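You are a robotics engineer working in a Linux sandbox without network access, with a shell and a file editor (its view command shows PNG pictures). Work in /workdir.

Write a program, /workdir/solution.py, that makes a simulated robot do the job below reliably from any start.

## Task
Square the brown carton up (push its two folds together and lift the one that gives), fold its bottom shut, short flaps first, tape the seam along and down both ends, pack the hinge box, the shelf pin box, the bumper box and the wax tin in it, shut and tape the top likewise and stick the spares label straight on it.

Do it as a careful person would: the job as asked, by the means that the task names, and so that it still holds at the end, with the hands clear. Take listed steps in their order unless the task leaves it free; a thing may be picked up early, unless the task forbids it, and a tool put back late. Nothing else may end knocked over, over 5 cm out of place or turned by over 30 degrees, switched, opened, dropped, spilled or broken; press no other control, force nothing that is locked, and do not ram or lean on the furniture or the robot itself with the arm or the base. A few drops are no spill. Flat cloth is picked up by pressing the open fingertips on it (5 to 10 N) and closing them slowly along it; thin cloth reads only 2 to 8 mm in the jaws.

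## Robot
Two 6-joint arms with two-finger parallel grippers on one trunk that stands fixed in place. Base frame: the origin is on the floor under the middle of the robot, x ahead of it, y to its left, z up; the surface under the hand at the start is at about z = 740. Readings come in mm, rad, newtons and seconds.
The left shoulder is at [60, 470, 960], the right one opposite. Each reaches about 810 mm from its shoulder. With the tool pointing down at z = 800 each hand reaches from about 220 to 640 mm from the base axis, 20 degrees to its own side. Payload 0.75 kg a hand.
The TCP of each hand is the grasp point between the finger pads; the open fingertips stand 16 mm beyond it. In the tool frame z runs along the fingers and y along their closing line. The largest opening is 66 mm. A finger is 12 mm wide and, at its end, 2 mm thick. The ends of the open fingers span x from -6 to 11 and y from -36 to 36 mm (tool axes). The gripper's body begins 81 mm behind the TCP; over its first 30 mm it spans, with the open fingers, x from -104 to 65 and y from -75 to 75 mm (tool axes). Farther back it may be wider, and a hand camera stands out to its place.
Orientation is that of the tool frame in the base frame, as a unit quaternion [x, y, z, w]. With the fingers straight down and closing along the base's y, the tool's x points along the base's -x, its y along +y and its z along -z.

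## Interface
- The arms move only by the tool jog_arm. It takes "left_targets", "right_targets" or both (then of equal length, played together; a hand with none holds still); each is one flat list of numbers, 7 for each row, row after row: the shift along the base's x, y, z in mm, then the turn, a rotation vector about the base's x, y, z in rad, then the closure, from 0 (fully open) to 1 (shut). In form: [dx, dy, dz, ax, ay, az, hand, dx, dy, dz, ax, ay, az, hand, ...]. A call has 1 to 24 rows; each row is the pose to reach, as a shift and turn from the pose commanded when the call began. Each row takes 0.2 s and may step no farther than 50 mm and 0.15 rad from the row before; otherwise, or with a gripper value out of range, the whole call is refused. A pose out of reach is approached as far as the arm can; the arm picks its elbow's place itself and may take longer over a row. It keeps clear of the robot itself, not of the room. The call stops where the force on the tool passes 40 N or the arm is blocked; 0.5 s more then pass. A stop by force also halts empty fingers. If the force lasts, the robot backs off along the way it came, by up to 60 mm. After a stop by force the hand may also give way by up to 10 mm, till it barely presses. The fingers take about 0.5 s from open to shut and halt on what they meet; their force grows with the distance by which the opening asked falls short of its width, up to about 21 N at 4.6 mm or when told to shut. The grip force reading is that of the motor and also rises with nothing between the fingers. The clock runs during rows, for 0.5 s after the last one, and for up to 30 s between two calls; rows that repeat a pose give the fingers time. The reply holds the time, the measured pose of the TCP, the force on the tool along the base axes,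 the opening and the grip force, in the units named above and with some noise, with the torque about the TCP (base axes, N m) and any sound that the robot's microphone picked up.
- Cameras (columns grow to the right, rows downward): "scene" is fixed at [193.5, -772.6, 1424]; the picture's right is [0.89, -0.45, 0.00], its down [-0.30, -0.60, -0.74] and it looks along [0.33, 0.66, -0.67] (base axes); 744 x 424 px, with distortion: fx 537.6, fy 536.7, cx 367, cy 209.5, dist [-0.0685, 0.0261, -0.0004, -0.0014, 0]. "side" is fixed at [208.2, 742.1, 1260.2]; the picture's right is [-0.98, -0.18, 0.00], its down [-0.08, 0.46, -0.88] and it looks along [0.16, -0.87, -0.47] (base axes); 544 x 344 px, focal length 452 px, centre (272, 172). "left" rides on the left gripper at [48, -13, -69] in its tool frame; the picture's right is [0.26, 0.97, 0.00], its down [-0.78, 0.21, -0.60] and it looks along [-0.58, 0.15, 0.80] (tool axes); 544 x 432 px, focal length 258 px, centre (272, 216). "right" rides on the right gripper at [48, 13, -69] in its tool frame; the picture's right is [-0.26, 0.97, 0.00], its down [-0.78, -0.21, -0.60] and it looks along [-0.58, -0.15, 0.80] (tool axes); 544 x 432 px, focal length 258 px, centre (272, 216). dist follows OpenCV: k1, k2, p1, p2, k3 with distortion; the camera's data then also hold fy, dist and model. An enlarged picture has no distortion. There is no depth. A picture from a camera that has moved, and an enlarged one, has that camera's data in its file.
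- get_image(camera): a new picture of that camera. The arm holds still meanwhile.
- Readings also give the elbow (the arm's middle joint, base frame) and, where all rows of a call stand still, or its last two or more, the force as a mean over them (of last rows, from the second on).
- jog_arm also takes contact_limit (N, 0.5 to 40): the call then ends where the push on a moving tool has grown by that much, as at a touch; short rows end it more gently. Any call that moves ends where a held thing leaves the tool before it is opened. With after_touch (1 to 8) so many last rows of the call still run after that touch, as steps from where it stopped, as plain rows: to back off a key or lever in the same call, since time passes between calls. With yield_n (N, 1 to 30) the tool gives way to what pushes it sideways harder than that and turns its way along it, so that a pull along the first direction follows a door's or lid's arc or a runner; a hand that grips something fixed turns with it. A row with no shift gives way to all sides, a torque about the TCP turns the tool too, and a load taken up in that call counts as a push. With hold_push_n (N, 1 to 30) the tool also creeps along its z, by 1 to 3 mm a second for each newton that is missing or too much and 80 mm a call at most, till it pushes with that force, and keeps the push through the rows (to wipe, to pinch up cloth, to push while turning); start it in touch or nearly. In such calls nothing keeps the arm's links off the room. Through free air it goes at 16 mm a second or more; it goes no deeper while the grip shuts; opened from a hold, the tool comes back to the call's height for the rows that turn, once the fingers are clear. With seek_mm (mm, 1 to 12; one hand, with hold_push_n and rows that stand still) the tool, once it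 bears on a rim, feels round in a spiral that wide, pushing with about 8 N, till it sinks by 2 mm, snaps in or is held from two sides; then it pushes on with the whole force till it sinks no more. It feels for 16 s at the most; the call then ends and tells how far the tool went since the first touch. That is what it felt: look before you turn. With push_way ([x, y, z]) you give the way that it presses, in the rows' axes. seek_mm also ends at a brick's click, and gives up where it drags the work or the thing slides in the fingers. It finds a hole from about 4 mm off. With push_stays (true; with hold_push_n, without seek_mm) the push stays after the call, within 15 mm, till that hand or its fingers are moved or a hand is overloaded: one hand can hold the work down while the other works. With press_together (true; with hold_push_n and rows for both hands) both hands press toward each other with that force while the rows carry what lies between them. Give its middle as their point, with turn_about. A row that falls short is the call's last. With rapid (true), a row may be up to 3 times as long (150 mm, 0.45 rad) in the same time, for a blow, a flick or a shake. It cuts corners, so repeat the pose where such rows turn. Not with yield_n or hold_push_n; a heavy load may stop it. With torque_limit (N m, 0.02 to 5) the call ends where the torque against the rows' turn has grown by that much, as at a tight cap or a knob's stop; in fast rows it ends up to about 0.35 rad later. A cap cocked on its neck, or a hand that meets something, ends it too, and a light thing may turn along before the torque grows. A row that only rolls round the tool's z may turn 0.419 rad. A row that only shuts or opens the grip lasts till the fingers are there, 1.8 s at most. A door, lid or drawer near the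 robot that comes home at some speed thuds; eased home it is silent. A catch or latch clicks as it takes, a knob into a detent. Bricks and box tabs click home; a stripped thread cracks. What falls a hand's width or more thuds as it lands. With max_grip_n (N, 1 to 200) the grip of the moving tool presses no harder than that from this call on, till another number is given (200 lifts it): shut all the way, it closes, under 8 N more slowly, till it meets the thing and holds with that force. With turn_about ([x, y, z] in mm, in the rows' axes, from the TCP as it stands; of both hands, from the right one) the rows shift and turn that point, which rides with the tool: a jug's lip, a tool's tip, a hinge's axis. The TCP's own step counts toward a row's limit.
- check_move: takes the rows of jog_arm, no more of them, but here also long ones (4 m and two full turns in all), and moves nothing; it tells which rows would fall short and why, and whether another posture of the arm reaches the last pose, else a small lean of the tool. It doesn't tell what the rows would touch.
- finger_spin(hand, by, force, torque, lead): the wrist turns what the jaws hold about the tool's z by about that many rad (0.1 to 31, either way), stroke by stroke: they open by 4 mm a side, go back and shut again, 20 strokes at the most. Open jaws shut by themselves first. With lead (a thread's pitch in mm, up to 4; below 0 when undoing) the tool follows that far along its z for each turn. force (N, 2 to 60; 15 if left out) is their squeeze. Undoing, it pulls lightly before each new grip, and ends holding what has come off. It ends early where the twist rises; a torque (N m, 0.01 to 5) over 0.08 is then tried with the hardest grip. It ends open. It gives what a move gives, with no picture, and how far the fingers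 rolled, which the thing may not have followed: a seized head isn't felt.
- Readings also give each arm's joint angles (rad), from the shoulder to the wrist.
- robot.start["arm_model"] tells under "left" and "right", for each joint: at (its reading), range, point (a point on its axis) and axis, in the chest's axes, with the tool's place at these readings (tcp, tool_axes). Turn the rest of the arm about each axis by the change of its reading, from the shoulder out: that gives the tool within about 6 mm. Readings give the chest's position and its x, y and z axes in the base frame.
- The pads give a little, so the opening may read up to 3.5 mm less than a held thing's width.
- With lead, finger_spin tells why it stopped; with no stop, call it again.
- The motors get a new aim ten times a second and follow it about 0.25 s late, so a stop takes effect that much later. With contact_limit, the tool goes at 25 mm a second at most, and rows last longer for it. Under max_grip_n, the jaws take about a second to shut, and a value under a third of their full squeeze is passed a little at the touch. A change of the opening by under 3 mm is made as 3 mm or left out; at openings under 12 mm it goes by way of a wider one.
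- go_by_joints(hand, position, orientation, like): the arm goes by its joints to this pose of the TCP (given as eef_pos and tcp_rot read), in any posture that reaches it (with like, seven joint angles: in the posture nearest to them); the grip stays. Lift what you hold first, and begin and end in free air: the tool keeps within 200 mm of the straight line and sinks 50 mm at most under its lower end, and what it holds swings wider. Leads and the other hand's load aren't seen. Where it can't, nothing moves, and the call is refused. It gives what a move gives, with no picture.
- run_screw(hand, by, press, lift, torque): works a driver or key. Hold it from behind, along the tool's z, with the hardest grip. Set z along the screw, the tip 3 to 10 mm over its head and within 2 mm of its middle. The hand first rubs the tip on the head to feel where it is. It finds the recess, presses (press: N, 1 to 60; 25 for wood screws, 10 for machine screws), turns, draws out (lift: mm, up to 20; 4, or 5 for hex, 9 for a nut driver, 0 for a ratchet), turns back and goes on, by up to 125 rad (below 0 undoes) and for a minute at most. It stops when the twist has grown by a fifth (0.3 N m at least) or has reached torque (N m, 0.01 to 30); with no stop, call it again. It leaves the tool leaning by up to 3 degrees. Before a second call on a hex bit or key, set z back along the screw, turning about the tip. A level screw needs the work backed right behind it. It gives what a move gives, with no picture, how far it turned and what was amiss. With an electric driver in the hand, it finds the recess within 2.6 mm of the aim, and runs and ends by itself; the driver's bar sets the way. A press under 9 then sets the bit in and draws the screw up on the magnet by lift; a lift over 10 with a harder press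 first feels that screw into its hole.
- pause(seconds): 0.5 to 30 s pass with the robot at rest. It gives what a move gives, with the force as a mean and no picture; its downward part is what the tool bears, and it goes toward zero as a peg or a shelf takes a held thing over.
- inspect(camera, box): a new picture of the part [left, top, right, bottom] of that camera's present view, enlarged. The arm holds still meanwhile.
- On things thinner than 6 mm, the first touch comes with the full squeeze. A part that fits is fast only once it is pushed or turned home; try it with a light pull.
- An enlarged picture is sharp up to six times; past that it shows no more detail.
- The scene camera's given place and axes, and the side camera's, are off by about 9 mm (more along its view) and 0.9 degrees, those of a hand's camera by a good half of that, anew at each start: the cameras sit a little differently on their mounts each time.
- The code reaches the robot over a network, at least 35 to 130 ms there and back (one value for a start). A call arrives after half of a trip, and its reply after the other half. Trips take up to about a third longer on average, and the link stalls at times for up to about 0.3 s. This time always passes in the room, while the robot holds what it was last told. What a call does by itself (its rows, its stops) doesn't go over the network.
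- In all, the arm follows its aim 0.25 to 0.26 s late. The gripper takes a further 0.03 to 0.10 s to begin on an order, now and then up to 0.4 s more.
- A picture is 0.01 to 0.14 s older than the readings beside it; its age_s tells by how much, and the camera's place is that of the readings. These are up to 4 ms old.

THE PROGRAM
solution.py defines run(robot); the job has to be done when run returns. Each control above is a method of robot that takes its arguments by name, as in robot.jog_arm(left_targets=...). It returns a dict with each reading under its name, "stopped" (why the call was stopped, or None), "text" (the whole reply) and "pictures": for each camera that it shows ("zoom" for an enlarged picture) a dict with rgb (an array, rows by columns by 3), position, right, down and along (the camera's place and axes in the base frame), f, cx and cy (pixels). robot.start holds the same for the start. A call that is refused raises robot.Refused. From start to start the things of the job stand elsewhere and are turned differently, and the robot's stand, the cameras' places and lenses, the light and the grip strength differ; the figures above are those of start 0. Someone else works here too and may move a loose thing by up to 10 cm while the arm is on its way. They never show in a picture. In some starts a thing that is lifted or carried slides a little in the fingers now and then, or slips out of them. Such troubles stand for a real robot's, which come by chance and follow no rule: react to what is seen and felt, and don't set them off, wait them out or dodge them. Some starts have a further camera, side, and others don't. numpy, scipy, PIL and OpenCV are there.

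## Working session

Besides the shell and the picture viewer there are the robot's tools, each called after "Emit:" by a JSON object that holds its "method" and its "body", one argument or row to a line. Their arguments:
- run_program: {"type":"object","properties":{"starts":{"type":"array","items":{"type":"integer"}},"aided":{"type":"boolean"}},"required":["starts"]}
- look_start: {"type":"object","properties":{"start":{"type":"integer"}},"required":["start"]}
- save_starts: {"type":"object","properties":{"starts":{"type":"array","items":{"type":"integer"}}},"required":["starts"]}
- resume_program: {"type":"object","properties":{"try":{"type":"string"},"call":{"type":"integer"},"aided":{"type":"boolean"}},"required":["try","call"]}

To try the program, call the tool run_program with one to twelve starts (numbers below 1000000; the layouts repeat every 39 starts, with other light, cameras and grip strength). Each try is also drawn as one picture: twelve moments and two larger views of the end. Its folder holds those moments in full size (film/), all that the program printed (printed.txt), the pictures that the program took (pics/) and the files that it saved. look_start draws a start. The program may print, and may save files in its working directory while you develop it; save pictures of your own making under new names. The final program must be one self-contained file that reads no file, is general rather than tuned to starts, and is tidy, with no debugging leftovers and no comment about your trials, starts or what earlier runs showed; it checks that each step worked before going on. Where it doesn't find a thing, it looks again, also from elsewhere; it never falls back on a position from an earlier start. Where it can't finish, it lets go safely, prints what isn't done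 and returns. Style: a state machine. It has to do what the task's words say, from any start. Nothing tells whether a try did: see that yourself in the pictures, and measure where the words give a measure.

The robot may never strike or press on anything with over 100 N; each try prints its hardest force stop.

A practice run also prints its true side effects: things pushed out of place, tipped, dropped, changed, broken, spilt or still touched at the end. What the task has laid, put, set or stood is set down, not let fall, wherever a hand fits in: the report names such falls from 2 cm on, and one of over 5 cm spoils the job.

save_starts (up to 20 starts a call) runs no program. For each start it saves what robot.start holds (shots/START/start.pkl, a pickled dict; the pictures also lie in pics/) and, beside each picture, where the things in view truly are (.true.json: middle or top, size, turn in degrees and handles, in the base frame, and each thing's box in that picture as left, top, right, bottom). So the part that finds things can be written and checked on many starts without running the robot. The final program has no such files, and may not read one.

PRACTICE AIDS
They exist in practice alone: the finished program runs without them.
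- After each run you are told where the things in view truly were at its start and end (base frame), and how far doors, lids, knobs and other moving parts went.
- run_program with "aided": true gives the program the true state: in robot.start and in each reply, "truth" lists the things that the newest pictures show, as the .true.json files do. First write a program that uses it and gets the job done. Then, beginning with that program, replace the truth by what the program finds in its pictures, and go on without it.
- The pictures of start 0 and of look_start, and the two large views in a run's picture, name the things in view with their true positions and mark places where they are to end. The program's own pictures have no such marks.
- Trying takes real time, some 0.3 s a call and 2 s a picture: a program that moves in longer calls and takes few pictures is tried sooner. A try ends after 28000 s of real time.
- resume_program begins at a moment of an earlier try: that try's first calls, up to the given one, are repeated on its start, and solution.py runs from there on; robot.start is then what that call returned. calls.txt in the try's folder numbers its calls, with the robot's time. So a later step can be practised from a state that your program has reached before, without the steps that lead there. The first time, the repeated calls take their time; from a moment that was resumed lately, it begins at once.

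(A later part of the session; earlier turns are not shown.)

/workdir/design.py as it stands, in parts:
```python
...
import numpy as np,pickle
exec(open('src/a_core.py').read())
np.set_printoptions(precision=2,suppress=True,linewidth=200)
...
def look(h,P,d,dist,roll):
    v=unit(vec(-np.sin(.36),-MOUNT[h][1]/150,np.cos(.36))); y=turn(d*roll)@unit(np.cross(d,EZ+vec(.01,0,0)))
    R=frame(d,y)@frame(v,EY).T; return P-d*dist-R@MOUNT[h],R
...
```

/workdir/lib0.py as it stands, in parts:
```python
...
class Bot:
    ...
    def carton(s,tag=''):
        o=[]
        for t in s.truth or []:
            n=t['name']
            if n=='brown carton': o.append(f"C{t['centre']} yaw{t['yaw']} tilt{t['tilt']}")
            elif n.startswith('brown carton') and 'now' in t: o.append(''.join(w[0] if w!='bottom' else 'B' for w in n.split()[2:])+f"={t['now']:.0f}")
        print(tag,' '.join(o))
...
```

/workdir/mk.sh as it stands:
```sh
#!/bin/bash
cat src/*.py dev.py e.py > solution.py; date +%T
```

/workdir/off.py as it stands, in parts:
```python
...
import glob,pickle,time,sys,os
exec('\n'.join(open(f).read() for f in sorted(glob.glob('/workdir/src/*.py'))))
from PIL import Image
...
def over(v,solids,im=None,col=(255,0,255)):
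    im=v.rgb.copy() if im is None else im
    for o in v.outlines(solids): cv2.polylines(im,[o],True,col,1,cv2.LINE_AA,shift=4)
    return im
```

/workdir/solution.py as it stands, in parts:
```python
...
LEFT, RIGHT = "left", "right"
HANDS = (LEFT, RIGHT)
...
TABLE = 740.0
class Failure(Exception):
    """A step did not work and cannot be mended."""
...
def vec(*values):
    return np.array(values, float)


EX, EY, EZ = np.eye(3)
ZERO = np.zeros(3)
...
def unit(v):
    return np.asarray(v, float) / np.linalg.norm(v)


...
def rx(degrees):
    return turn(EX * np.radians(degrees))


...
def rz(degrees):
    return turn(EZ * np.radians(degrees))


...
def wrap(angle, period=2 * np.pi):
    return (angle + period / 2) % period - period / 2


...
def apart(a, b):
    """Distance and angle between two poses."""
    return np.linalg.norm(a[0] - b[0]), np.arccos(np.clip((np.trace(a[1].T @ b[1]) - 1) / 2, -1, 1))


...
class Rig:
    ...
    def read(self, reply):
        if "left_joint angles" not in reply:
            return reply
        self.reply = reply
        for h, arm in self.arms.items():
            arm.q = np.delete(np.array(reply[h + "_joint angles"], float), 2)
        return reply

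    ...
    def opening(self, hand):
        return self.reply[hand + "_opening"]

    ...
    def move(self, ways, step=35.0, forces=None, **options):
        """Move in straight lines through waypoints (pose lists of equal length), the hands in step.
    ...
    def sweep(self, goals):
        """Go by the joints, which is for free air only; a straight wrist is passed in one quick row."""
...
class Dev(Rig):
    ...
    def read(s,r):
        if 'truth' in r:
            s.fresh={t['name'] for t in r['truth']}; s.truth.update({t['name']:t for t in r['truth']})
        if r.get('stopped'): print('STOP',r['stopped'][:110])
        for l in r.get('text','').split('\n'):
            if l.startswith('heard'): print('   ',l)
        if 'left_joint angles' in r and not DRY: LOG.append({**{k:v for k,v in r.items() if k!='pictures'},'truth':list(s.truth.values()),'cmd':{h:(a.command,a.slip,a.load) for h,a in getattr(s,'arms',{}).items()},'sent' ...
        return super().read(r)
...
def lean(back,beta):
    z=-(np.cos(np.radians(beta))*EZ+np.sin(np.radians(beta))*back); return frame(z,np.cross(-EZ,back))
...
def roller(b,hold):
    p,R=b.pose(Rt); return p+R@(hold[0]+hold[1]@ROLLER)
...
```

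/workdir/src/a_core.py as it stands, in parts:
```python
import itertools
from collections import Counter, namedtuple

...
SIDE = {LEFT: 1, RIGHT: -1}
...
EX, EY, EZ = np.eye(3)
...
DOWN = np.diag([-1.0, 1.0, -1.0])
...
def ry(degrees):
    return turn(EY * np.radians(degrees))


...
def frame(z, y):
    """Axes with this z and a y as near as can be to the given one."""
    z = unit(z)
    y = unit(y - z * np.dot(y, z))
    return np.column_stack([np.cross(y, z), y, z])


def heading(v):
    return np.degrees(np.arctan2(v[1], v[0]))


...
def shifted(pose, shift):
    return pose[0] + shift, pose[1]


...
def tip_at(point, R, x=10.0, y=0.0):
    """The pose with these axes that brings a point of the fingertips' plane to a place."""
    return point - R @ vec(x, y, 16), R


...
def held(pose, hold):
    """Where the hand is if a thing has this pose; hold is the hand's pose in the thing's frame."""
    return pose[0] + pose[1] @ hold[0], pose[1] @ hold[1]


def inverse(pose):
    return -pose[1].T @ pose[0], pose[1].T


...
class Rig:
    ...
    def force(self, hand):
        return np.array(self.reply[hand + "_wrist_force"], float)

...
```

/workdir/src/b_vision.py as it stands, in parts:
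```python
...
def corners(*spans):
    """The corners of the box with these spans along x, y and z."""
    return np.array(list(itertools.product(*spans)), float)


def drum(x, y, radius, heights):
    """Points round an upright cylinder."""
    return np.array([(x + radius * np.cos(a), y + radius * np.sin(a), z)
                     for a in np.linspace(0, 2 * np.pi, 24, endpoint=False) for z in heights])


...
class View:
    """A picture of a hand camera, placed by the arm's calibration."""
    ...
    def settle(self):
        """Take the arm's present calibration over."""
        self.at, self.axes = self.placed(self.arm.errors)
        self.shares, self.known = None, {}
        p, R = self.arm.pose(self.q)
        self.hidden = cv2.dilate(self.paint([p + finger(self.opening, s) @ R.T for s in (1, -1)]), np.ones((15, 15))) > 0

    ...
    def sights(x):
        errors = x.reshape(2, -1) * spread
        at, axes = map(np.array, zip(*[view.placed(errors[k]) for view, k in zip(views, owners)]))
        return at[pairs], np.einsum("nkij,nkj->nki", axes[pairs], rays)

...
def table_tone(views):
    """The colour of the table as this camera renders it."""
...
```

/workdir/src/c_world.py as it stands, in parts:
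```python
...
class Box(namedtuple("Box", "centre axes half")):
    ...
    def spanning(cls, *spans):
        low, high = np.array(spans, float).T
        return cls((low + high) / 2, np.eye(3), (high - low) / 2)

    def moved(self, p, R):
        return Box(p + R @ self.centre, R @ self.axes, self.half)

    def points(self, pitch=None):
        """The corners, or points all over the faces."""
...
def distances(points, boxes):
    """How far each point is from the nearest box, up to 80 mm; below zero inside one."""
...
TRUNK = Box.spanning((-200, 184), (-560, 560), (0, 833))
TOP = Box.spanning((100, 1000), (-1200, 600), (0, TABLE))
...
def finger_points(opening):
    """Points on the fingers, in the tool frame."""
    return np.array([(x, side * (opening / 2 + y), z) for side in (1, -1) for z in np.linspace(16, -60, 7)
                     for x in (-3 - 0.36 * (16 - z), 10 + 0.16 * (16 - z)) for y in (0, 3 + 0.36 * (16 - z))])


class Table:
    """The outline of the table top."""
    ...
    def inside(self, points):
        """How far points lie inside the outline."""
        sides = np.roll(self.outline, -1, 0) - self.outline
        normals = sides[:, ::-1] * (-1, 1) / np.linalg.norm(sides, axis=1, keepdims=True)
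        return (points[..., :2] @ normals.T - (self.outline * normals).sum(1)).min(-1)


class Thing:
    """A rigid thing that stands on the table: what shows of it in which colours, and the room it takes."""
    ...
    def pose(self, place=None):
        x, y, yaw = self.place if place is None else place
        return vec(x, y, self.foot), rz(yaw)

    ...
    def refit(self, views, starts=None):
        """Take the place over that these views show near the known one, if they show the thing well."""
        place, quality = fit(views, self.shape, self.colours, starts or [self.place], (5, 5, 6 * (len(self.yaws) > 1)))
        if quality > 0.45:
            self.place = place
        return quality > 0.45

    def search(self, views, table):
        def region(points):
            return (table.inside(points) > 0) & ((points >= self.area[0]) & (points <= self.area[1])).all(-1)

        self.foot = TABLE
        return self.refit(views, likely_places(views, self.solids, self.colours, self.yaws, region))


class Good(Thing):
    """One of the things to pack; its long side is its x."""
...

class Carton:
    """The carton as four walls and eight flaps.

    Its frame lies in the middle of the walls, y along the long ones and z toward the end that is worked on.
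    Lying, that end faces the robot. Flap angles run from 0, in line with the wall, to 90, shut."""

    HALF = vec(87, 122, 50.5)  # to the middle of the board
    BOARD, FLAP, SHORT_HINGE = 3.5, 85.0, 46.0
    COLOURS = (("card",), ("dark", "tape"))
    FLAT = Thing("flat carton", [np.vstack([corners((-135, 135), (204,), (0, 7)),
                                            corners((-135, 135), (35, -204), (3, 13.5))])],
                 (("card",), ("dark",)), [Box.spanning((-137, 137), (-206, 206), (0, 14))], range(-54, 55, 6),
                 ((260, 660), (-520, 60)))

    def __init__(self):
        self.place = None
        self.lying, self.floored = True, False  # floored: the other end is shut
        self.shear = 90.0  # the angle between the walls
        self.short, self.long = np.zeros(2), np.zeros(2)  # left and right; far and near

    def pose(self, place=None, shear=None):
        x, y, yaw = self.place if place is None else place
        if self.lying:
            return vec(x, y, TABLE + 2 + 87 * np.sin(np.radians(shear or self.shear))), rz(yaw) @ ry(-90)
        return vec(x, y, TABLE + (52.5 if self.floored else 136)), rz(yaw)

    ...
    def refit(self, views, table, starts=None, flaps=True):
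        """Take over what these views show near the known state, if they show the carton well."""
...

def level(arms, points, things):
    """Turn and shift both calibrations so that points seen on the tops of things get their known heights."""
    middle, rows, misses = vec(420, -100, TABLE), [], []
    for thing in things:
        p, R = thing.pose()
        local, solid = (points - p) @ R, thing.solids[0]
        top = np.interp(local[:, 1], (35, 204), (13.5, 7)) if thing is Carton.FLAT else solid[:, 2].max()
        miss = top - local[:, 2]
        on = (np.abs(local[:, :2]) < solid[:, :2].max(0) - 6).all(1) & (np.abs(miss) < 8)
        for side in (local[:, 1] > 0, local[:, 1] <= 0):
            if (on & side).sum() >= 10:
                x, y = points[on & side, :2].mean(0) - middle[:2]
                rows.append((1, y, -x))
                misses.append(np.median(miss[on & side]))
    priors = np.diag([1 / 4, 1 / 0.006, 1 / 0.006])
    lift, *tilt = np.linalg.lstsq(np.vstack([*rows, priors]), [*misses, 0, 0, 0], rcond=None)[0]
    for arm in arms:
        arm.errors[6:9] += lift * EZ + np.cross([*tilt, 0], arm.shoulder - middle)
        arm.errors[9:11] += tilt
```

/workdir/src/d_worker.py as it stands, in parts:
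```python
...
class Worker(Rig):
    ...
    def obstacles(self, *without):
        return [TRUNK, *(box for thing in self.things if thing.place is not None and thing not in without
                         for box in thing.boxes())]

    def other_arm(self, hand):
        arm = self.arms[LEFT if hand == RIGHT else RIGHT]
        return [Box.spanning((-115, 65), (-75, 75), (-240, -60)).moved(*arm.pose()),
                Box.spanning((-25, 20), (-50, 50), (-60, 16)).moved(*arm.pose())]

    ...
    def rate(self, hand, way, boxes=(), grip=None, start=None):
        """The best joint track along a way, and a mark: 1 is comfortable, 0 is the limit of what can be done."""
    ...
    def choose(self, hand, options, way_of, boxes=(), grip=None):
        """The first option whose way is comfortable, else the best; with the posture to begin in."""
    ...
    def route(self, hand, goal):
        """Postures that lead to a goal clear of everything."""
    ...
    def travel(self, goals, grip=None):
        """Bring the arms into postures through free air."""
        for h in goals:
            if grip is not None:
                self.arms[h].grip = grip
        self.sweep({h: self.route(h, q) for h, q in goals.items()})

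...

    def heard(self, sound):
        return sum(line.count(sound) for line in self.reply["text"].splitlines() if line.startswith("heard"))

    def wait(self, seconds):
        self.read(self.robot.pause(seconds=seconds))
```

View /workdir/v/a.png

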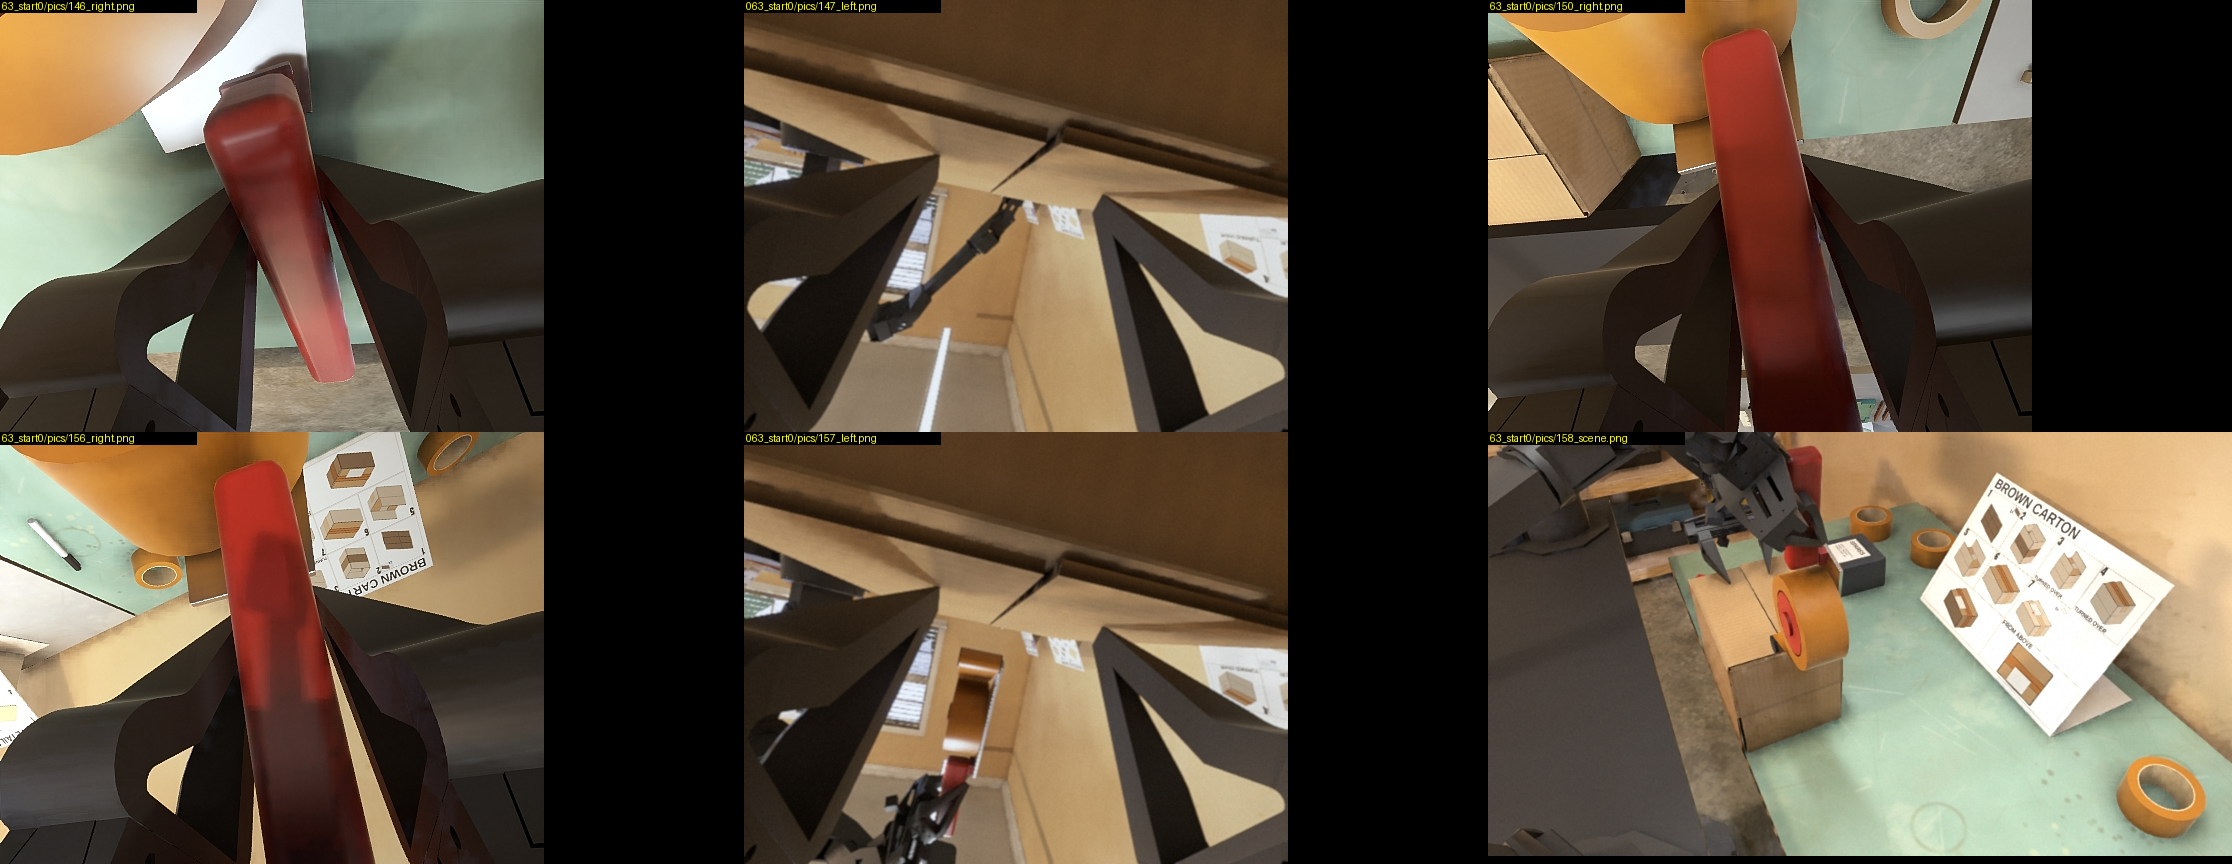

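```bash
cd /workdir; python3 - <<'E'
import numpy as np
SEQ=eval([l for l in open('runs/080_start0/solution.py') if l.startswith('SEQ=')][0][4:])
def fmt(h):
    r=['('+', '.join('%g'%x for x in q)+')' for q in SEQ[h]]
    return (',\n'+' '*(len(h)+11)).join(', '.join(r[i:i+2]) for i in range(0,10,2))
open('v/seq.txt','w').write("    SURVEY = {  # postures that show the table from many sides\n        LEFT: (%s),\n        RIGHT: (%s)}\n"%(fmt('left'),fmt('right')))
print(open('v/seq.txt').read())
def sub(f,a,b,n=1):
    s=open(f).read(); assert s.count(a)>=1,(f,a); open(f,'w').write(s.replace(a,b,n))
sub('src/c_world.py','''class Carton:
''','''class Gun(Thing):
    """The tape gun. It lies on its side, with its x from the handle to the roller."""

    HANDLE = corners((-149, -27), (-28, -9), (15, 44))
    ROLL = (37.5, 9)

    def __init__(self):
        bulk = [Box.spanning((-153, -20), (-30, -7), (0, 46)), Box.spanning((-30, 154), (-63, -10), (0, 58)),
                *(Box(vec(*self.ROLL, 29), rz(a), vec(54, 22, 29)) for a in range(0, 180, 45))]
        super().__init__("tape gun", [self.HANDLE, drum(*self.ROLL, 36.5, (54,))], (("red",), ()), bulk,
                         range(-40, 61, 10), ((260, 660), (-780, -280)))


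class Carton:
''')
sub('src/c_world.py','''def level(arms''','''FEEDER = Thing("label feeder", [corners((-59, 59), (-60, 60), (0, 73))], (("dark",), ("white",)),
               [Box.spanning((-59, 59), (-60, 60), (0, 75))], range(-45, 46, 15), ((440, 760), (-160, 320)))


def level(arms''')
s=open('src/c_world.py').read()
# things are made per job
s=s.replace('''FEEDER = Thing("label feeder", [corners((-59, 59), (-60, 60), (0, 73))], (("dark",), ("white",)),
               [Box.spanning((-59, 59), (-60, 60), (0, 75))], range(-45, 46, 15), ((440, 760), (-160, 320)))


''','')
s=s.replace('''    FLAT = Thing("flat carton", [np.vstack([corners((-135, 135), (204,), (0, 7)),
                                            corners((-135, 135), (35, -204), (3, 13.5))])],
                 (("card",), ("dark",)), [Box.spanning((-137, 137), (-206, 206), (0, 14))], range(-54, 55, 6),
                 ((260, 660), (-520, 60)))
''','')
s=s.replace('''class Gun(Thing):''','''class Feeder(Thing):
    """The block from which the label stands out toward the robot."""

    def __init__(self):
        super().__init__("label feeder", [corners((-59, 59), (-60, 60), (0, 73))], (("dark",), ("white",)),
                         [Box.spanning((-59, 59), (-60, 60), (0, 75))], range(-45, 46, 15), ((440, 760), (-160, 320)))


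class Flat(Thing):
    """The carton before it is squared up; its two folds lie at the ends of its y."""

    def __init__(self):
        wedge = np.vstack([corners((-135, 135), (204,), (0, 7)), corners((-135, 135), (35, -204), (3, 13.5))])
        super().__init__("flat carton", [wedge], (("card",), ("dark",)), [Box.spanning((-137, 137), (-206, 206), (0, 14))],
                         range(-54, 55, 6), ((260, 660), (-520, 60)))


class Gun(Thing):''')
s=s.replace("if thing is Carton.FLAT else","if isinstance(thing, Flat) else")
open('src/c_world.py','w').write(s)
sub('src/d_worker.py','''    def heard(''','''    def look(self, target, distance, sights):
        """Pictures of a target; each hand takes the first of its sights (azimuth, tilt) that it can."""
        goals = {}
        for h, options in sights.items():
            options = itertools.product(options, (distance, 0.85 * distance, 1.15 * distance), (0, 180, 90, -90))
            goals[h] = self.choose(h, options, lambda o: [eye(target, o[1], *o[0], o[2])],
                                   [TOP, *self.obstacles(), *self.other_arm(h)], 0)[1]
        self.travel(goals, 0)
        return [self.view(h) for h in sights]

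    def park(self, *hands):
        self.travel({h: self.PARK for h in hands if np.abs(self.arms[h].q - self.PARK).max() > 0.1})

    def heard(''')
sub('src/d_worker.py','''        self.sweep({h: self.route(h, q) for h, q in goals.items()})''','''        if goals:
            self.sweep({h: self.route(h, q) for h, q in goals.items()})''')
E
cat > src/e_prepare.py <<'E'


# ------------------------------------------------------------ getting ready

class Preparing(Worker):
    """The states that find the things and make room for the carton."""

SURVEYSEQ
    OVERVIEWS = {LEFT: (0, 9), RIGHT: (0, 9)}

    def __init__(self, robot):
        super().__init__(robot)
        self.flat, self.carton, self.feeder, self.gun = Flat(), Carton(), Feeder(), Gun()
        self.goods = [Good("hinge box", "blue", 100, 52, 40), Good("wax tin", "yellow", 54, 54, 34, True),
                      Good("shelf pin box", "red", 70, 45, 30), Good("bumper box", "green", 75, 48, 25)]
        self.things = [self.flat, self.carton, self.feeder, self.gun, *self.goods]
        self.views, self.points, self.table = [], None, None
        self.bench = self.station = None  # where the carton is squared up, and where it stands to be shut

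    def calibrate(self):
        """Look at the table from many postures, and work the errors of the arms out."""
        self.park(*HANDS)
        for h in HANDS:
            for q in self.SURVEY[h]:
                self.sweep({h: [vec(*q) + 0.003 * len(self.views) // 20 * vec(20, -10, 0, 0, 0, 20)]})
                self.views.append(self.view(h))
            self.sweep({h: [self.PARK]})
        self.points = calibrate(self.views)
        for h, arm in self.arms.items():
            arm.table_tone = table_tone([view for view in self.views if view.arm is arm])
        return self.survey

    def survey(self):
        self.table = Table(self.views)
        overviews = [self.views[10 * k + i] for k, h in enumerate(HANDS) for i in self.OVERVIEWS[h]]
        things = [self.flat, self.feeder, self.gun, *self.goods]
        for thing in things:
            if not (thing.search(overviews, self.table) or thing.search(self.views, self.table)):
                self.find(thing)
        level(self.arms.values(), self.points, [self.flat, self.feeder, *self.goods])
        for view in self.views:
            view.settle()
        self.table = Table(self.views)
        for thing in things:
            thing.refit(overviews)
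        self.station = vec(np.clip(self.table.front + 110, 350, 385), -150)
        self.bench = self.choose_bench()
        self.views = []
        return self.clear

    def find(self, thing):
        """Look for a thing all over the table, from one place after another."""
        views = []
        for i in (0, 9, 5, 6):
            for h in HANDS:
                self.park(LEFT if h == RIGHT else RIGHT)
                self.travel({h: vec(*self.SURVEY[h][i])}, 0)
                views.append(self.view(h))
            if thing.search(views, self.table):
                return
        raise Failure(f"the {thing.name} is not to be found")

    def confirm(self, thing, view):
        """Bring a thing's place up to date from a close view; False if it is no longer about where it was."""
        before = thing.place
        if not (thing.refit([view]) or thing.search([view], self.table, near=130)):
            self.find(thing)
            return False
        return np.linalg.norm((thing.place - before)[:2]) < 20

    # Moving the goods

    def holds(self, good):
        """Poses of the hand in a good's frame, the upright ones first."""
        for pitch, roll in ((0, 0), (17, 0), (-17, 0), (30, 0), (-27, 0), (43, 0), (17, 12), (17, -12), (35, 12), (35, -12)):
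            for yaw in range(0, 360, 30 if good.is_round else 180):
                R = rz(yaw) @ rx(roll) @ lean(-EX, pitch)
                lowest = (finger_points(good.size[1]) @ R.T)[:, 2].min()
                yield max(good.size[2] - 12, 5 - lowest) * EZ, R

    def approach(self, good, hold):
        grasp = held(good.pose(), hold)
        return [shifted(grasp, 130 * unit(EZ - grasp[1][:, 2])), shifted(grasp, (good.size[2] + 8) * EZ), grasp]

    def take(self, hand, good, hold):
        """Grip a good that the hand hovers over."""
        arm, (_, above, grasp) = self.arms[hand], self.approach(good, hold)
        arm.grip = closure(good.size[1] + 18)
        self.place({hand: above}, 1.5)
        self.place({hand: grasp}, 2.5, 1, step=15)
        self.grip({hand: 1}, max_grip_n=16)
        if not self.has(hand, good) or apart(self.pose(hand), grasp)[0] > 8:
            self.grip({hand: 0})
            self.move({hand: [above]})
            raise Failure(f"the {good.name} is not in the grip")
        arm.load, arm.carried, good.place = 1.2 * EZ, (good.bulk[0].points(25) - hold[0]) @ hold[1], None

    def has(self, hand, good):
        return -5 < self.opening(hand) - good.size[1] < 5

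    def let_go(self, hand, good, place, hold):
        """Open the hand on a good that stands, and draw it back."""
        arm = self.arms[hand]
        arm.load, arm.carried, good.place = ZERO, arm.carried[:0], vec(*place)
        self.move({hand: [arm.aim]})
        self.grip({hand: closure(good.size[1] + 12)}, max_grip_n=200)
        self.move({hand: self.approach(good, hold)[1::-1]}, step=25)

    def carriage(self, good, hold, place, height):
        """The way from where a good is to a place on the table."""
        start, end = held(good.pose(), hold), held(good.pose(place), hold)
        return [start, shifted(start, height * EZ), shifted(end, height * EZ), end]

    def plan_transfer(self, hand, good, places):
        """A hold, a place and a carrying height that bring a good to the first of these places that works."""
        arm, boxes = self.arms[hand], self.obstacles(good, self.flat)
        grip, best = closure(good.size[1] + 18), (0, None)
        for hold in self.holds(good):
            mark, Q = self.rate(hand, self.approach(good, hold), boxes, grip)
            if mark <= best[0]:
                continue
            for place in places:
                way = self.carriage(good, hold, place, 0)
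                path = np.linspace(good.bulk[0].moved(*good.pose()).points(25), good.boxes(place)[0].points(25), 12)
                height = next(z for z in (12, 28, 52, 88) if z == 88 or distances(path + z * EZ, self.obstacles(good)).min() > 8)
                way = self.carriage(good, hold, place, height)
                both = min(mark, self.rate(hand, way, boxes, closure(good.size[1] + 12), Q[-1])[0])
                if both > best[0]:
                    best = both, (hold, place, height, Q[0])
                if both > min(0.8, mark - 0.1):
                    break
            if best[0] > 0.7:
                break
        return best[1]

    def transfer(self, hand, good, places):
        """Move a good to one of these places; False if this hand cannot."""
        for _ in range(3):
            plan = self.plan_transfer(hand, good, places)
            if not plan:
                return False
            hold, place, height, q = plan
            self.make_way(hand)
            self.travel({hand: q}, 0)
            if self.confirm(good, self.view(hand)):
                break
        else:
            raise Failure(f"the {good.name} does not stay in its place")
        before, way = good.place, self.carriage(good, hold, place, height)
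        self.take(hand, good, hold)
        self.move({hand: way[1:3]}, step=25)
        if not self.has(hand, good):
            self.lose(hand, good, before)
        self.place({hand: way[3]}, 2.5, 1, step=12)
        self.let_go(hand, good, place, hold)
        if not good.refit([self.view(hand)]):
            self.find(good)
        return True

    def lose(self, hand, good, last_place):
        arm = self.arms[hand]
        arm.load, arm.carried, good.place = ZERO, arm.carried[:0], last_place
        self.grip({hand: 0}, max_grip_n=200)
        self.move({hand: [shifted(arm.aim, 70 * EZ)]})
        self.find(good)
        raise Failure(f"the {good.name} slipped out of the grip")

    def make_way(self, hand):
        """Get the other hand out of the way."""
        self.park(LEFT if hand == RIGHT else RIGHT)

    def free_places(self, good, xs, ys, yaws, room=()):
        """Places on the table where a good fits with room for the fingers, the nearest first."""
        boxes, found = [*self.obstacles(good), *room], []
        reach = good.bulk[0].points(25)
        for place in corners(xs, ys, yaws):
            p, R = good.pose(place)
            if (self.table.inside(p + 0.8 * reach @ R.T).min() > 0 and distances(p + reach @ R.T, boxes).min() > 10
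                    and distances(p + corners((-15, 15), (-good.size[1] / 2, good.size[1] / 2), (20,)) @ R.T, boxes).min() > 24):
                found.append(place)
        return sorted(found, key=lambda place: np.linalg.norm((place - good.place)[:2])
                      + 0.3 * abs(wrap(place[2] - good.place[2], 360)))

    def work_room(self):
        """The part of the table that the carton and the hands need."""
        fold = Box.spanning((-150, 150), (-206, 275), (0, 100))
        return [Box.spanning((0, self.station[0] + 175), (-500, 85), (TABLE, TABLE + 100)),
                *(fold.moved(*self.flat.pose(place)) for place in (self.flat.place, self.bench))]

    def clear(self):
        """Set the goods aside that are in the way."""
        room = self.work_room()
        crowding = [good for good in self.goods if distances(good.boxes()[0].points(15), room).min() < 0]
        if not crowding:
            return self.drag
        for good in sorted(crowding, key=lambda good: -good.place[1]):
            yaws = [good.place[2]] if good.is_round else range(0, 360, 30)
            places = self.free_places(good, np.arange(220, 500, 15), np.arange(110, 440, 15), yaws, room)
            if self.transfer(LEFT, good, places[:40]):
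                return self.clear
        for good in crowding:
            if self.transfer(RIGHT, good, self.free_places(good, np.arange(280, 400, 15), (0, 20, 40), range(0, 360, 30))):
                return self.clear
        raise Failure("no room is to be made for the carton")
E
python3 - <<'E'
s=open('/workdir/src/e_prepare.py').read().replace('SURVEYSEQ\n',open('/workdir/v/seq.txt').read()); open('/workdir/src/e_prepare.py','w').write(s)
E
```

```text
    SURVEY = {  # postures that show the table from many sides
        LEFT: ((0.75, 0.19, 1.22, 0.4, 1.49, 0.61), (-0.1, 0.23, 2.28, 1.41, 1.31, -0.13),
               (0.34, 0.32, 1.9, 1.64, 0.67, 1.56), (1.36, -0.31, 2.4, -0.98, 0.89, 0.16),
               (1.35, 0.79, 0.96, -0.97, 0.92, 2.54), (1, 0.91, 0.7, -0.27, 0.77, 1.64),
               (1.32, 0.79, 0.99, -0.76, 1.37, 0.74), (0.8, 0.68, 0.88, -0.1, 1.52, -0.93),
               (1.6, 0.86, 0.84, -1.1, 1.68, -2.26), (0.53, 0.13, 1.25, 0.3, 1.77, 0.52)),
        RIGHT: ((0.34, -0.04, 1.48, 0.4, 1.7, 0.28), (-0.42, 0.42, 1.91, 1.5, 1.22, 1.64),
                (0.16, -0.16, 2.52, 1.86, 0.82, 0.3), (0.66, -0.15, 2.5, 1.8, 0.48, -0.72),
                (0.64, 0.06, 2.13, 0.64, 0.36, -1.66), (1.14, 0.82, 0.76, -0.55, 1.58, 0.76),
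                (1.31, 0.86, 0.92, -1.05, 1.89, -0.25), (1.28, 0.84, 0.9, -1.21, 1.63, -2.04),
                (1.03, 0.83, 0.79, -0.67, 1.3, -2.56), (-0.06, -0.06, 1.47, 0.05, 1.88, -0.06))}
```

```bash
cd /workdir; python3 - <<'E'
def sub(f,a,b,n=1):
    s=open(f).read(); assert s.count(a)>=1,(f,a); open(f,'w').write(s.replace(a,b,n))
sub('src/e_prepare.py','''        self.park(*HANDS)
        for h in HANDS:
            for q in self.SURVEY[h]:
                self.sweep({h: [vec(*q) + 0.003 * len(self.views) // 20 * vec(20, -10, 0, 0, 0, 20)]})
''','''        self.park(*HANDS)
        change = len(self.views) * vec(0.003, -0.002, 0, 0, 0, 0.003)
        for h in HANDS:
            for q in self.SURVEY[h]:
                self.sweep({h: [vec(*q) + change]})
''')
sub('src/e_prepare.py','''    OVERVIEWS = {LEFT: (0, 9), RIGHT: (0, 9)}
''','')
sub('src/e_prepare.py','''[self.views[10 * k + i] for k, h in enumerate(HANDS) for i in self.OVERVIEWS[h]]''','''[self.views[i] for i in (0, 9, -10, -1)]''')
sub('src/e_prepare.py','''        self.station = vec(np.clip(self.table.front + 110, 350, 385), -150)
        self.bench = self.choose_bench()
        self.views = []
        return self.clear
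''','''        self.views = []
        return self.lay_out
''')
sub('src/c_world.py','''    def search(self, views, table):
        def region(points):
            return (table.inside(points) > 0) & ((points >= self.area[0]) & (points <= self.area[1])).all(-1)
''','''    def search(self, views, table, near=None):
        """Find the thing anywhere in its part of the table, or so near to where it was."""
        low, high = (self.place[:2] - near, self.place[:2] + near) if near else self.area

        def region(points):
            return (table.inside(points) > 0) & ((points >= low) & (points <= high)).all(-1)
''')
sub('src/a_core.py','''def inverse(pose):''','''def closure(opening):
    return float(np.clip(1 - opening / 66, 0, 1))


def inverse(pose):''')
E
cat > src/f_erect.py <<'E'


# ------------------------------------------- squaring the carton, turning it

class Squaring(namedtuple("Squaring", "origin axes x shift")):
    """The hands' poses while the flat carton opens to an angle: the left one blocks a fold, the right one lifts the other.

    They meet the folds at x, and take the carton to the right by shift."""

    TILT = 18

    def point(self, angle, y, z):
        return self.origin + self.axes @ vec(self.x, y - self.shift * np.clip((angle - 30) / 50, 0, 1), z)

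    def lifter(self, angle, flip, out=0, up=0):
        cos, sin = np.cos(np.radians(angle)), np.sin(np.radians(angle))
        depth = np.interp(angle, (2, 8, 70, 84), (12, 14, 16, 20.4))
        y = -35 - 171 * cos - 3.7 * sin + depth * min(np.tan(np.radians(self.TILT)), cos / sin)
        return tip_at(self.point(angle, y - out, 7 + 170 * sin - depth + up),
                      self.axes @ rx(self.TILT) @ rz(90 - 90 * flip) @ DOWN, 3.5, -33 * flip)

    def blocker(self, angle, slant, out=0, up=0):
        azimuth, tilt = slant
        return tip_at(self.point(angle, 204 + out, 13 * np.sin(np.radians(tilt)) + up),
                      lean(self.axes @ rz(azimuth) @ EY, tilt) @ rz(180))


class Erecting(Preparing):
    """The states that square the carton up, stand it on an end, spin it and roll it over."""

    def lay_out(self):
        """Choose where the carton is to be squared up and where it is to stand."""
        self.station = self.choose_station(-150)
        moves = sorted(corners(np.arange(-90, 91, 15), np.arange(-30, 106, 15), (0,)), key=np.linalg.norm)
        fixed = [TRUNK, *self.feeder.boxes(), *self.gun.boxes()]
        best = -np.inf, None
        for move in moves:
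            place = self.flat.place + move
            if move.any() and distances(self.flat.boxes(place)[0].points(25), fixed).min() < 12:
                continue
            mark = self.plan_squaring(place, fixed)[0] - np.linalg.norm(move) / 300
            if mark > best[0]:
                best = mark, place
            if best[0] > 0.8 - np.linalg.norm(move) / 300:
                break
        self.bench = best[1]
        return self.clear

    def choose_station(self, y):
        """A place near this y at which the carton has room to spin."""
        wish = vec(np.clip(self.table.front + 110, 350, 385), y)
        places = corners(wish[0] + np.arange(-15, 16, 5), y + np.arange(-60, 61, 5), (TABLE + 20,))
        room = distances(places[:, None] + drum(0, 0, 152, (0,)), [*self.feeder.boxes(), *self.gun.boxes()]).min(1)
        return places[np.argmax(10 * np.minimum(room, 22) - np.linalg.norm(places[:, :2] - wish, axis=1)), :2]

    def see_carton(self, hands=HANDS, **options):
        """Look at the carton from both sides and bring what is known of it up to date."""
        for tilts, turns in (((45, 35, 55), (10, 30, -10, 50)), ((30, 20), (50, 70, 30))):
            centre = self.carton.pose()[0]
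            sights = {h: [(SIDE[h] * (90 + turn_), tilt) for turn_ in turns for tilt in tilts] for h in hands}
            views = self.look(centre + 20 * EZ, 400, sights)
            starts = [(*(self.carton.place + (x, y, 0)), self.carton.shear) for x, y in corners((0, -50, 50), (0, -50, 50))]
            if self.carton.refit(views, self.table, starts, **options):
                return views
        raise Failure("the carton is not as it should be")

    def see_flat(self):
        centre = self.flat.pose()[0]
        views = self.look(centre, 400, {h: [(SIDE[h] * (90 + a), tilt) for tilt in (35, 45) for a in (10, 30, 50)] for h in HANDS})
        if not (self.flat.refit(views) or self.flat.search(views, self.table)):
            self.find(self.flat)

    def drag(self):
        """Slide the flat carton under the fingertips to where it can be squared up."""
        self.see_flat()
        move = (self.bench - self.flat.place) * (1, 1, 0)
        if np.linalg.norm(move) < 10:
            return self.square
        centre, axes = self.flat.pose()

        def way(option):
            touch = tip_at(centre + axes @ vec(0, 5, 13), axes @ rz(option[0]) @ lean(-EX, option[1]), 3.5)
            return [shifted(touch, 40 * EZ), touch, shifted(touch, move), shifted(touch, move + 40 * EZ)]

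        option, q = self.choose(RIGHT, itertools.product((90, 45, 0, 135), (0, 8)), way, self.obstacles(self.flat), 0)
        above, touch, there, off = way(option)
        self.travel({RIGHT: q}, 0)
        self.place({RIGHT: shifted(touch, 8 * EZ)})
        self.move({RIGHT: [touch]}, 8, {RIGHT: [ZERO, -8 * EZ]})
        self.move({RIGHT: [there]}, 10, {RIGHT: -8 * EZ + 4 * unit(move)})
        self.move({RIGHT: [off]}, 15)
        self.flat.place = self.bench
        return self.drag

    def plan_squaring(self, place, boxes):
        """The mark of the best way to square the carton up at a place, that way, and how each hand is held for it."""
        origin, axes = self.flat.pose(place)
        tube = Carton()
        for shift in (0, 30, 60, 90, 120):
            tube.place, tube.shear = vec(*(origin + axes @ vec(0, 146 - shift, 0))[:2], place[2]), 135
            if min(distances(box.points(30), boxes).min() for box in tube.boxes()) > 12:
                break
        best = -np.inf, None, None, None
        for x in (-15, -38, 10):
            plan = Squaring(origin, axes, x, shift)
            lifts = [(*self.rate(RIGHT, [plan.lifter(2, flip, 6, 50), plan.lifter(2, flip, 6),
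                                         *(plan.lifter(a, flip) for a in range(10, 136, 25))], boxes, 0), flip) for flip in (1, -1)]
            lift = max(lifts, key=lambda result: result[0])
            if lift[0] <= best[0]:
                continue
            for slant in ((0, 25), (20, 25), (0, 30), (20, 30), (35, 30), (20, 35), (35, 35)):
                block = *self.rate(LEFT, [plan.blocker(0, slant, 8, 50), plan.blocker(0, slant, 8), plan.blocker(90, slant)],
                                   boxes, 1), slant
                if min(lift[0], block[0]) > best[0]:
                    best = min(lift[0], block[0]), plan, lift[1:], block[1:]
                if best[0] > 0.8:
                    return best
        return best

    def square(self):
        """Push the folds together, lift the one that gives, and bend the walls past square so that they stay."""
        mark, plan, (lift, flip), (block, slant) = self.plan_squaring(self.flat.place, self.obstacles(self.flat, self.carton))
        if mark < -0.3:
            raise Failure("the hands cannot get at the carton's folds")
        along = plan.axes[:, 1]
        self.arms[LEFT].grip, self.arms[RIGHT].grip = 1, 0
        self.travel({LEFT: block[0], RIGHT: lift[0]})
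        self.place({LEFT: plan.blocker(0, slant, 8, 6), RIGHT: plan.lifter(2, flip, 6, 6)})
        stages = np.array([  # angle, gap, push along the carton, and how hard the left and the right hand press down
            (2, 6, 0, 0, 0), (2, 6, 0, 5, 2), (2, 0, 2, 5, 2), (2, 0, 8, 10, 1), (8, 0, 20, 10, 0), (18, 0, 20, 10, 0),
            (30, 0, 13, 6, 0), (50, 0, 8, 3, 0), (70, 0, 6, 3, 0), (82, 0, 6, 3, 2), (92, 0, 6, 3, 15)])
        stages = np.array([np.interp(np.arange(0, len(stages) - 0.9, 0.5), np.arange(len(stages)), c) for c in stages.T]).T
        self.move({LEFT: [plan.blocker(a, slant, gap) for a, gap in stages[1:, :2]],
                   RIGHT: [plan.lifter(a, flip, gap) for a, gap in stages[1:, :2]]}, 9,
                  {LEFT: [-f * along - z * EZ for f, z in stages[:, 2:4]], RIGHT: [f * along - z * EZ for f, z in stages[:, 2::2]]})
        self.move({LEFT: [plan.blocker(90, slant, 25, 25), plan.blocker(90, slant, 90, 90), plan.blocker(90, slant, 170, 200)]})
        self.move({RIGHT: [plan.lifter(a, flip) for a in range(99, 135, 7)]}, 10, {RIGHT: 5 * along - 14 * EZ})
        self.wait(10)
        self.move({RIGHT: [plan.lifter(a, flip, 0, 4) for a in range(127, 70, -7)]}, 12, free=False)
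        self.move({RIGHT: [plan.lifter(72, flip, 15, 20), plan.lifter(72, flip, 20, 70)]})
        self.flat.place, self.carton.shear = None, 84
        self.carton.place = vec(*plan.point(90, 75, 0)[:2], heading(plan.axes[:, 0]))
        self.see_carton(flaps=False)
        if self.carton.shear < 76:
            raise Failure("the carton does not stay square")
        return self.stand

    def stand(self):
        """Pinch the upper flap of the lying carton and swing it up, so that the carton stands on its other end."""
        carton, arm = self.carton, self.arms[RIGHT]
        start, yaw, shear = carton.pose()[0], carton.place[2], np.radians(carton.shear)
        rise = 52.5 if carton.floored else 136

        def way(option):
            skew, y, flip = option

            def at(angle, lift=0, depth=115):
                k, t = angle / 90, np.radians(angle)
                centre = vec(*(start[:2] + k * (self.station - start[:2])), TABLE + 89 * np.cos(t) + rise * np.sin(t) + lift)
                hold = vec(86.5 * np.sin(shear), y - 86.5 * np.cos(shear), 115), frame(rx(skew) @ -EZ, flip * EX)
                p, R = held((centre, rz(yaw * (1 - k)) @ ry(angle - 90)), hold)
                return p - (depth - 115) * R[:, 2], R

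            return [at(0, depth=170), at(0), *(at(a, 22) for a in range(10, 81, 10)), at(90, 14), at(90), at(90, depth=175)]

        options = itertools.product((25, 40, 10, 55), (0, -25), (1, -1))
        option, q = self.choose(RIGHT, options, way, self.obstacles(carton), 0.3)
        before, grasp, *swing, down, off = way(option)
        self.park(LEFT)
        self.travel({RIGHT: q}, 0.3)
        self.place({RIGHT: before})
        self.place({RIGHT: grasp}, step=20)
        self.grip({RIGHT: 1})
        arm.load = 1.2 * EZ
        self.move({RIGHT: [*swing, down]}, 15)
        arm.load = ZERO
        self.grip({RIGHT: 0.5})
        self.move({RIGHT: [off]})
        carton.lying, carton.place = False, vec(*self.station, 0)
        self.see_carton()
        return self.flare if carton.floored else self.fold_short
E
cat > src/z_job.py <<'E'


class Job(Erecting):
    def fold_short(self): return None
E
cat > dev.py <<'E'


import pickle,time,os
np.set_printoptions(precision=1,suppress=True,linewidth=220)
class Counted:
    def __init__(s,robot,n): s.r,s.n,s.start,s.Refused,s.truth,s.fresh,s.clock=robot,n,robot.start,robot.Refused,{},set(),0
    def __getattr__(s,k):
        f=getattr(s.r,k)
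        def g(**a):
            r=f(**a); s.n+=1; s.clock=r.get('clock',s.clock)
            if r.get('truth'): s.fresh={t['name'] for t in r['truth']}; s.truth.update({t['name']:t for t in r['truth']})
            if r.get('stopped'): print('  #%d STOP'%s.n,r['stopped'][:130])
            for l in r.get('text','').split('\n'):
                if l.startswith('heard'): print('  #%d'%s.n,l[:90])
            return r
        return g
def part(b,n): return b.robot.truth.get('brown carton '+n)
def cstate(b):
    o=[]
    for n,t in sorted(b.robot.truth.items()):
        if n not in b.robot.fresh: continue
        if n=='brown carton' and t['tilt']%90>2 and t['tilt']%90<88: o.append('tilt%.0f'%t['tilt'])
        elif n.startswith('brown carton') and 'now' in t and (n.endswith('left wall') or abs(t['now'])>2.5 and 'flap' in n): o.append(''.join(w[0] if w!='bottom' else 'B' for w in n.split()[2:])+f"={t['now']:.0f}")
    try:
        l,r=vec(*part(b,'left wall')['centre']),vec(*part(b,'right wall')['centre'])
        if l[1]<r[1]: l,r=r,l
        o.insert(0,'c%s y%.1f'%(((l+r)/2).round().astype(int).tolist(),heading(l-r)-90))
    except TypeError: pass
    return ' '.join(o)
def pr(b,tag='',hs=HANDS,extra=''):
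    print('  #%d'%b.robot.n,tag,*['%s%s F%s'%(h[0],(b.pose(h)[0]).round().astype(int).tolist(),b.force(h).round().astype(int).tolist()) for h in hs],cstate(b),extra)
TRUE={'tape gun':'red tape gun'}
def compare(b,thing):
    t=b.robot.truth.get(TRUE.get(thing.name,thing.name))
    if thing.name=='flat carton' and 'brown carton' in b.robot.truth:
        t=dict(b.robot.truth['brown carton']); a=np.radians(t['yaw']); t['centre']=vec(*t['centre'])+85*vec(np.cos(a),np.sin(a),0)
    if t is None or thing.place is None: return '%s %s'%(thing.name,thing.place)
    return '%s %s err %s %.0f'%(thing.name.split()[0],thing.place.round().astype(int).tolist(),(thing.place[:2]-t['centre'][:2]).round(1),0 if len(thing.yaws)==1 else wrap(thing.place[2]-t['yaw'],90))
class Dev(Job):
    VERBOSE=()
    def see_carton(s,*a,**k):
        try: v=super().see_carton(*a,**k); s.last=v; return v
        finally:
            c=s.carton; print('  #%d seen'%s.robot.n,c.place,'sh %.0f'%c.shear,c.short.round(),c.long.round(),'| true',cstate(s))
    def confirm(s,thing,view):
        r=super().confirm(thing,view); print('  #%d confirm'%s.robot.n,r,compare(s,thing)); return r
    def move(s,ways,*a,**k):
        r=super().move(ways,*a,**k)
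        if s.now in s.VERBOSE: pr(s,'',list(ways))
        return r
def start(robot,ck=None):
    if ck:
        import glob
        n,state,d=pickle.loads(open(glob.glob('/workdir/runs/%s*/ck_%s.pkl'%ck)[0],'rb').read())
        b=Dev.__new__(Dev); b.__dict__.update(d); b.robot=Counted(robot,n); b.read(robot.start)
        if robot.start.get('truth'): b.robot.truth={t['name']:t for t in robot.start['truth']}
        return b,getattr(b,state)
    b=Dev(Counted(robot,0)); return b,b.calibrate
def save(b,state):
    d={k:v for k,v in b.__dict__.items() if k not in('robot','last')}; d['reply']={k:v for k,v in d['reply'].items() if k!='pictures'}
    pickle.dump((b.robot.n,state.__name__,d),open('ck_%d.pkl'%b.robot.n,'wb'))
def drive(b,state,stop=()):
    import sys,types
    sys.modules.setdefault(__name__,types.ModuleType(__name__)).__dict__.update(globals())
    while state:
        b.now=state.__name__
        if b.now not in('calibrate','survey'): save(b,state)
        print('== #%d t=%.0f cpu %.0f %s'%(b.robot.n,b.robot.clock,time.process_time(),b.now))
        if b.now in stop: break
        if b.now=='lay_out': print('  ',' | '.join(compare(b,t) for t in b.things if t is not b.carton),'front',b.table.front)
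        state=state()
        if b.now=='lay_out': print('   station',b.station,'bench',b.bench)
E
cat > e.py <<'E'
def run(robot):
    Dev.VERBOSE=('square','stand','drag')
    drive(*start(robot),stop=('fold_short',))
E
./mk.sh; python3 -c "exec(open('solution.py').read())"
```

```text
10:15:17
```

```bash
cd /workdir; cat > dry.py <<'E'
# dry.py SOURCE [first] [stop]: run the states with ideal kinematics and no pictures. SOURCE: cal set number or run/ck
import sys,glob,pickle,time
__name__='solution'
import types; M=sys.modules['solution']=types.ModuleType('solution')
exec('\n'.join(open(f).read() for f in sorted(glob.glob('/workdir/src/*.py'))+['/workdir/dev.py']),M.__dict__); globals().update({k:v for k,v in M.__dict__.items() if not k.startswith('__')})
class Any(pickle.Unpickler):
    def find_class(s,m,n): return getattr(M,n) if hasattr(M,n) and not m.startswith(('numpy','collections','builtins')) else super().find_class(m,n)
class Fake:
    n=0; clock=0; truth={}; fresh=set()
class Dry(Job):
    quiet=False; width=None
    def follow(s,tracks,forces=None,free=True,rest=1,**o):
        for h,Q in tracks.items():
            a=s.arms[h]; m=min((np.array(Q)-a.LIMITS[0]).min(),(a.LIMITS[1]-np.array(Q)).min())
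            if m<0.03 and not s.quiet: print('     margin',h,round(m,2),Q[-1])
            a.q=np.array(Q[-1]); a.goal=a.command=a.q
        s.robot.clock+=.2*len(Q)+.7; s.robot.n+=1
    def play(s,*a,**k): s.robot.clock+=1
    def wait(s,t): s.robot.clock+=t
    def view(s,h): s.robot.clock+=3; return None
    def opening(s,h): return 66*(1-s.arms[h].grip)
    def has(s,h,g): return True
    def confirm(s,t,v): return True
    def heard(s,x): return 1
    def choose(s,hand,options,way_of,boxes=(),grip=None):
        import inspect; who=inspect.stack()[1].function
        o,q=super().choose(hand,options,way_of,boxes,grip); m=s.rate(hand,way_of(o),boxes,grip)[0]
        if m<.5 or not s.quiet and who!='look': print('     %s %s %s %.2f'%(who,hand,str(o)[:50].replace('\n',''),m))
        return o,q
    def plan_squaring(s,*a):
        r=super().plan_squaring(*a)
        if s.now=='square': print('     square %.2f x %d shift %d flip %d'%(r[0],r[1].x,r[1].shift,r[2][1]),r[3][1])
        return r
    def transfer(s,h,g,places):
        p=g.place; r=super().transfer(h,g,places)
        if not s.quiet or not r: print('     transfer',h,g.name,p.round(),'->',g.place.round() if r else 'NO',len(places))
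        return r
def surveyed(s):
    f=f'/workdir/v/sv{s}.pkl'
    if not glob.glob(f):
        D,T,S=pickle.load(open(f'/workdir/runs/080_start{s}/cal.pkl','rb'))
        Fake.start=S; b=Dry(Fake())
        for h,q,c in D: b.arms[h].q=q; b.views.append(View(b.arms[h],c,66))
        b.points=calibrate(b.views)
        for h,arm in b.arms.items(): arm.table_tone=table_tone([v for v in b.views if v.arm is arm]); arm.q=arm.goal=arm.command=b.PARK
        b.survey(); b.robot.truth={t['name']:t for t in T}
        print(' | '.join(compare(b,t) for t in b.things if t is not b.carton),b.table.front)
        pickle.dump((0,'lay_out',{k:v for k,v in b.__dict__.items() if k!='robot'}),open(f,'wb'))
    return f
def load(src):
    f=surveyed(src) if src.isdigit() else src if src.endswith('.pkl') else glob.glob('/workdir/runs/%s*/ck_%s.pkl'%tuple(src.split('/')))[0]
    n,state,d=Any(open(f,'rb')).load(); b=Dry(type('F',(Fake,),{'start':d['reply']})()); b.__dict__.update(d); return b,state
def dry(b,state,stop=None):
    Thing.refit=lambda s,*a,**k:True; Carton.refit=lambda s,*a,**k:True
    state=getattr(b,state)
    while state and state.__name__!=stop:
        b.now=state.__name__; t=time.time()
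        if not b.quiet: print('  ',b.now,'t=%.0f'%b.robot.clock)
        state=state()
        if b.now=='lay_out': print('     flat',b.flat.place.round(),'move',(b.bench-b.flat.place).round(),'station',b.station.round())
        if time.time()-t>6: print('     cpu %s %.0f'%(b.now,time.time()-t))
if sys.argv[0].endswith('dry.py'):
    args=[a for a in sys.argv[1:] if a!='-q']; Dry.quiet='-q' in sys.argv
    for src in args[0].split(','):
        b,state=load(src); print('=====',src)
        try: dry(b,state,args[1] if len(args)>1 else None)
        except Failure as f: print('   FAIL in',b.now,f)
E
time python3 dry.py 0,1,7
```

```text
flat [463, -180, 0] err [3.1 2.7] 0 | label [629, 149, -2] err [-2.   6.9] -2 | tape [481, -527, 10] err [6.9 2.4] 0 | hinge [369, 91, 111] err [2.2 1.4] 1 | wax [470, 94, 0] err [4.9 1.9] 0 | shelf [328, 224, 139] err [0.3 2. ] 1 | bumper [454, 218, 141] err [0.9 3.2] 1 273.0
===== 0
   lay_out t=0
     flat [ 463. -180.    0.] move [0. 0. 0.] station [ 383. -150.]
   clear t=0
     transfer left wax tin [470.  94.   0.] -> [490. 290.   0.] 40
   clear t=21
     transfer left hinge box [369.  91. 111.] -> [400. 155. 330.] 40
   clear t=44
   drag t=44
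   square t=55
     square 0.68 x -38 shift 30 flip 1 (0, 25)
   stand t=99
     stand right (55, 0, -1) 0.94
   fold_short t=128Traceback (most recent call last):
  File "/workdir/dry.py", line 65, in <module>
    b,state=load(src); print('=====',src)
            ~~~~^^^^^
  File "/workdir/dry.py", line 51, in load
    f=surveyed(src) if src.isdigit() else src if src.endswith('.pkl') else glob.glob('/workdir/runs/%s*/ck_%s.pkl'%tuple(src.split('/')))[0]
      ~~~~~~~~^^^^^
  File "/workdir/dry.py", line 46, in surveyed
    b.survey(); b.robot.truth={t['name']:t for t in T}
    ~~~~~~~~^^
  File "<string>", line 1032, in survey
  File "<string>", line 848, in level
  File "<string>", line 725, in pose
TypeError: cannot unpack non-iterable NoneType object

real	0m44.914s
user	1m5.895s
sys	0m1.842s
```

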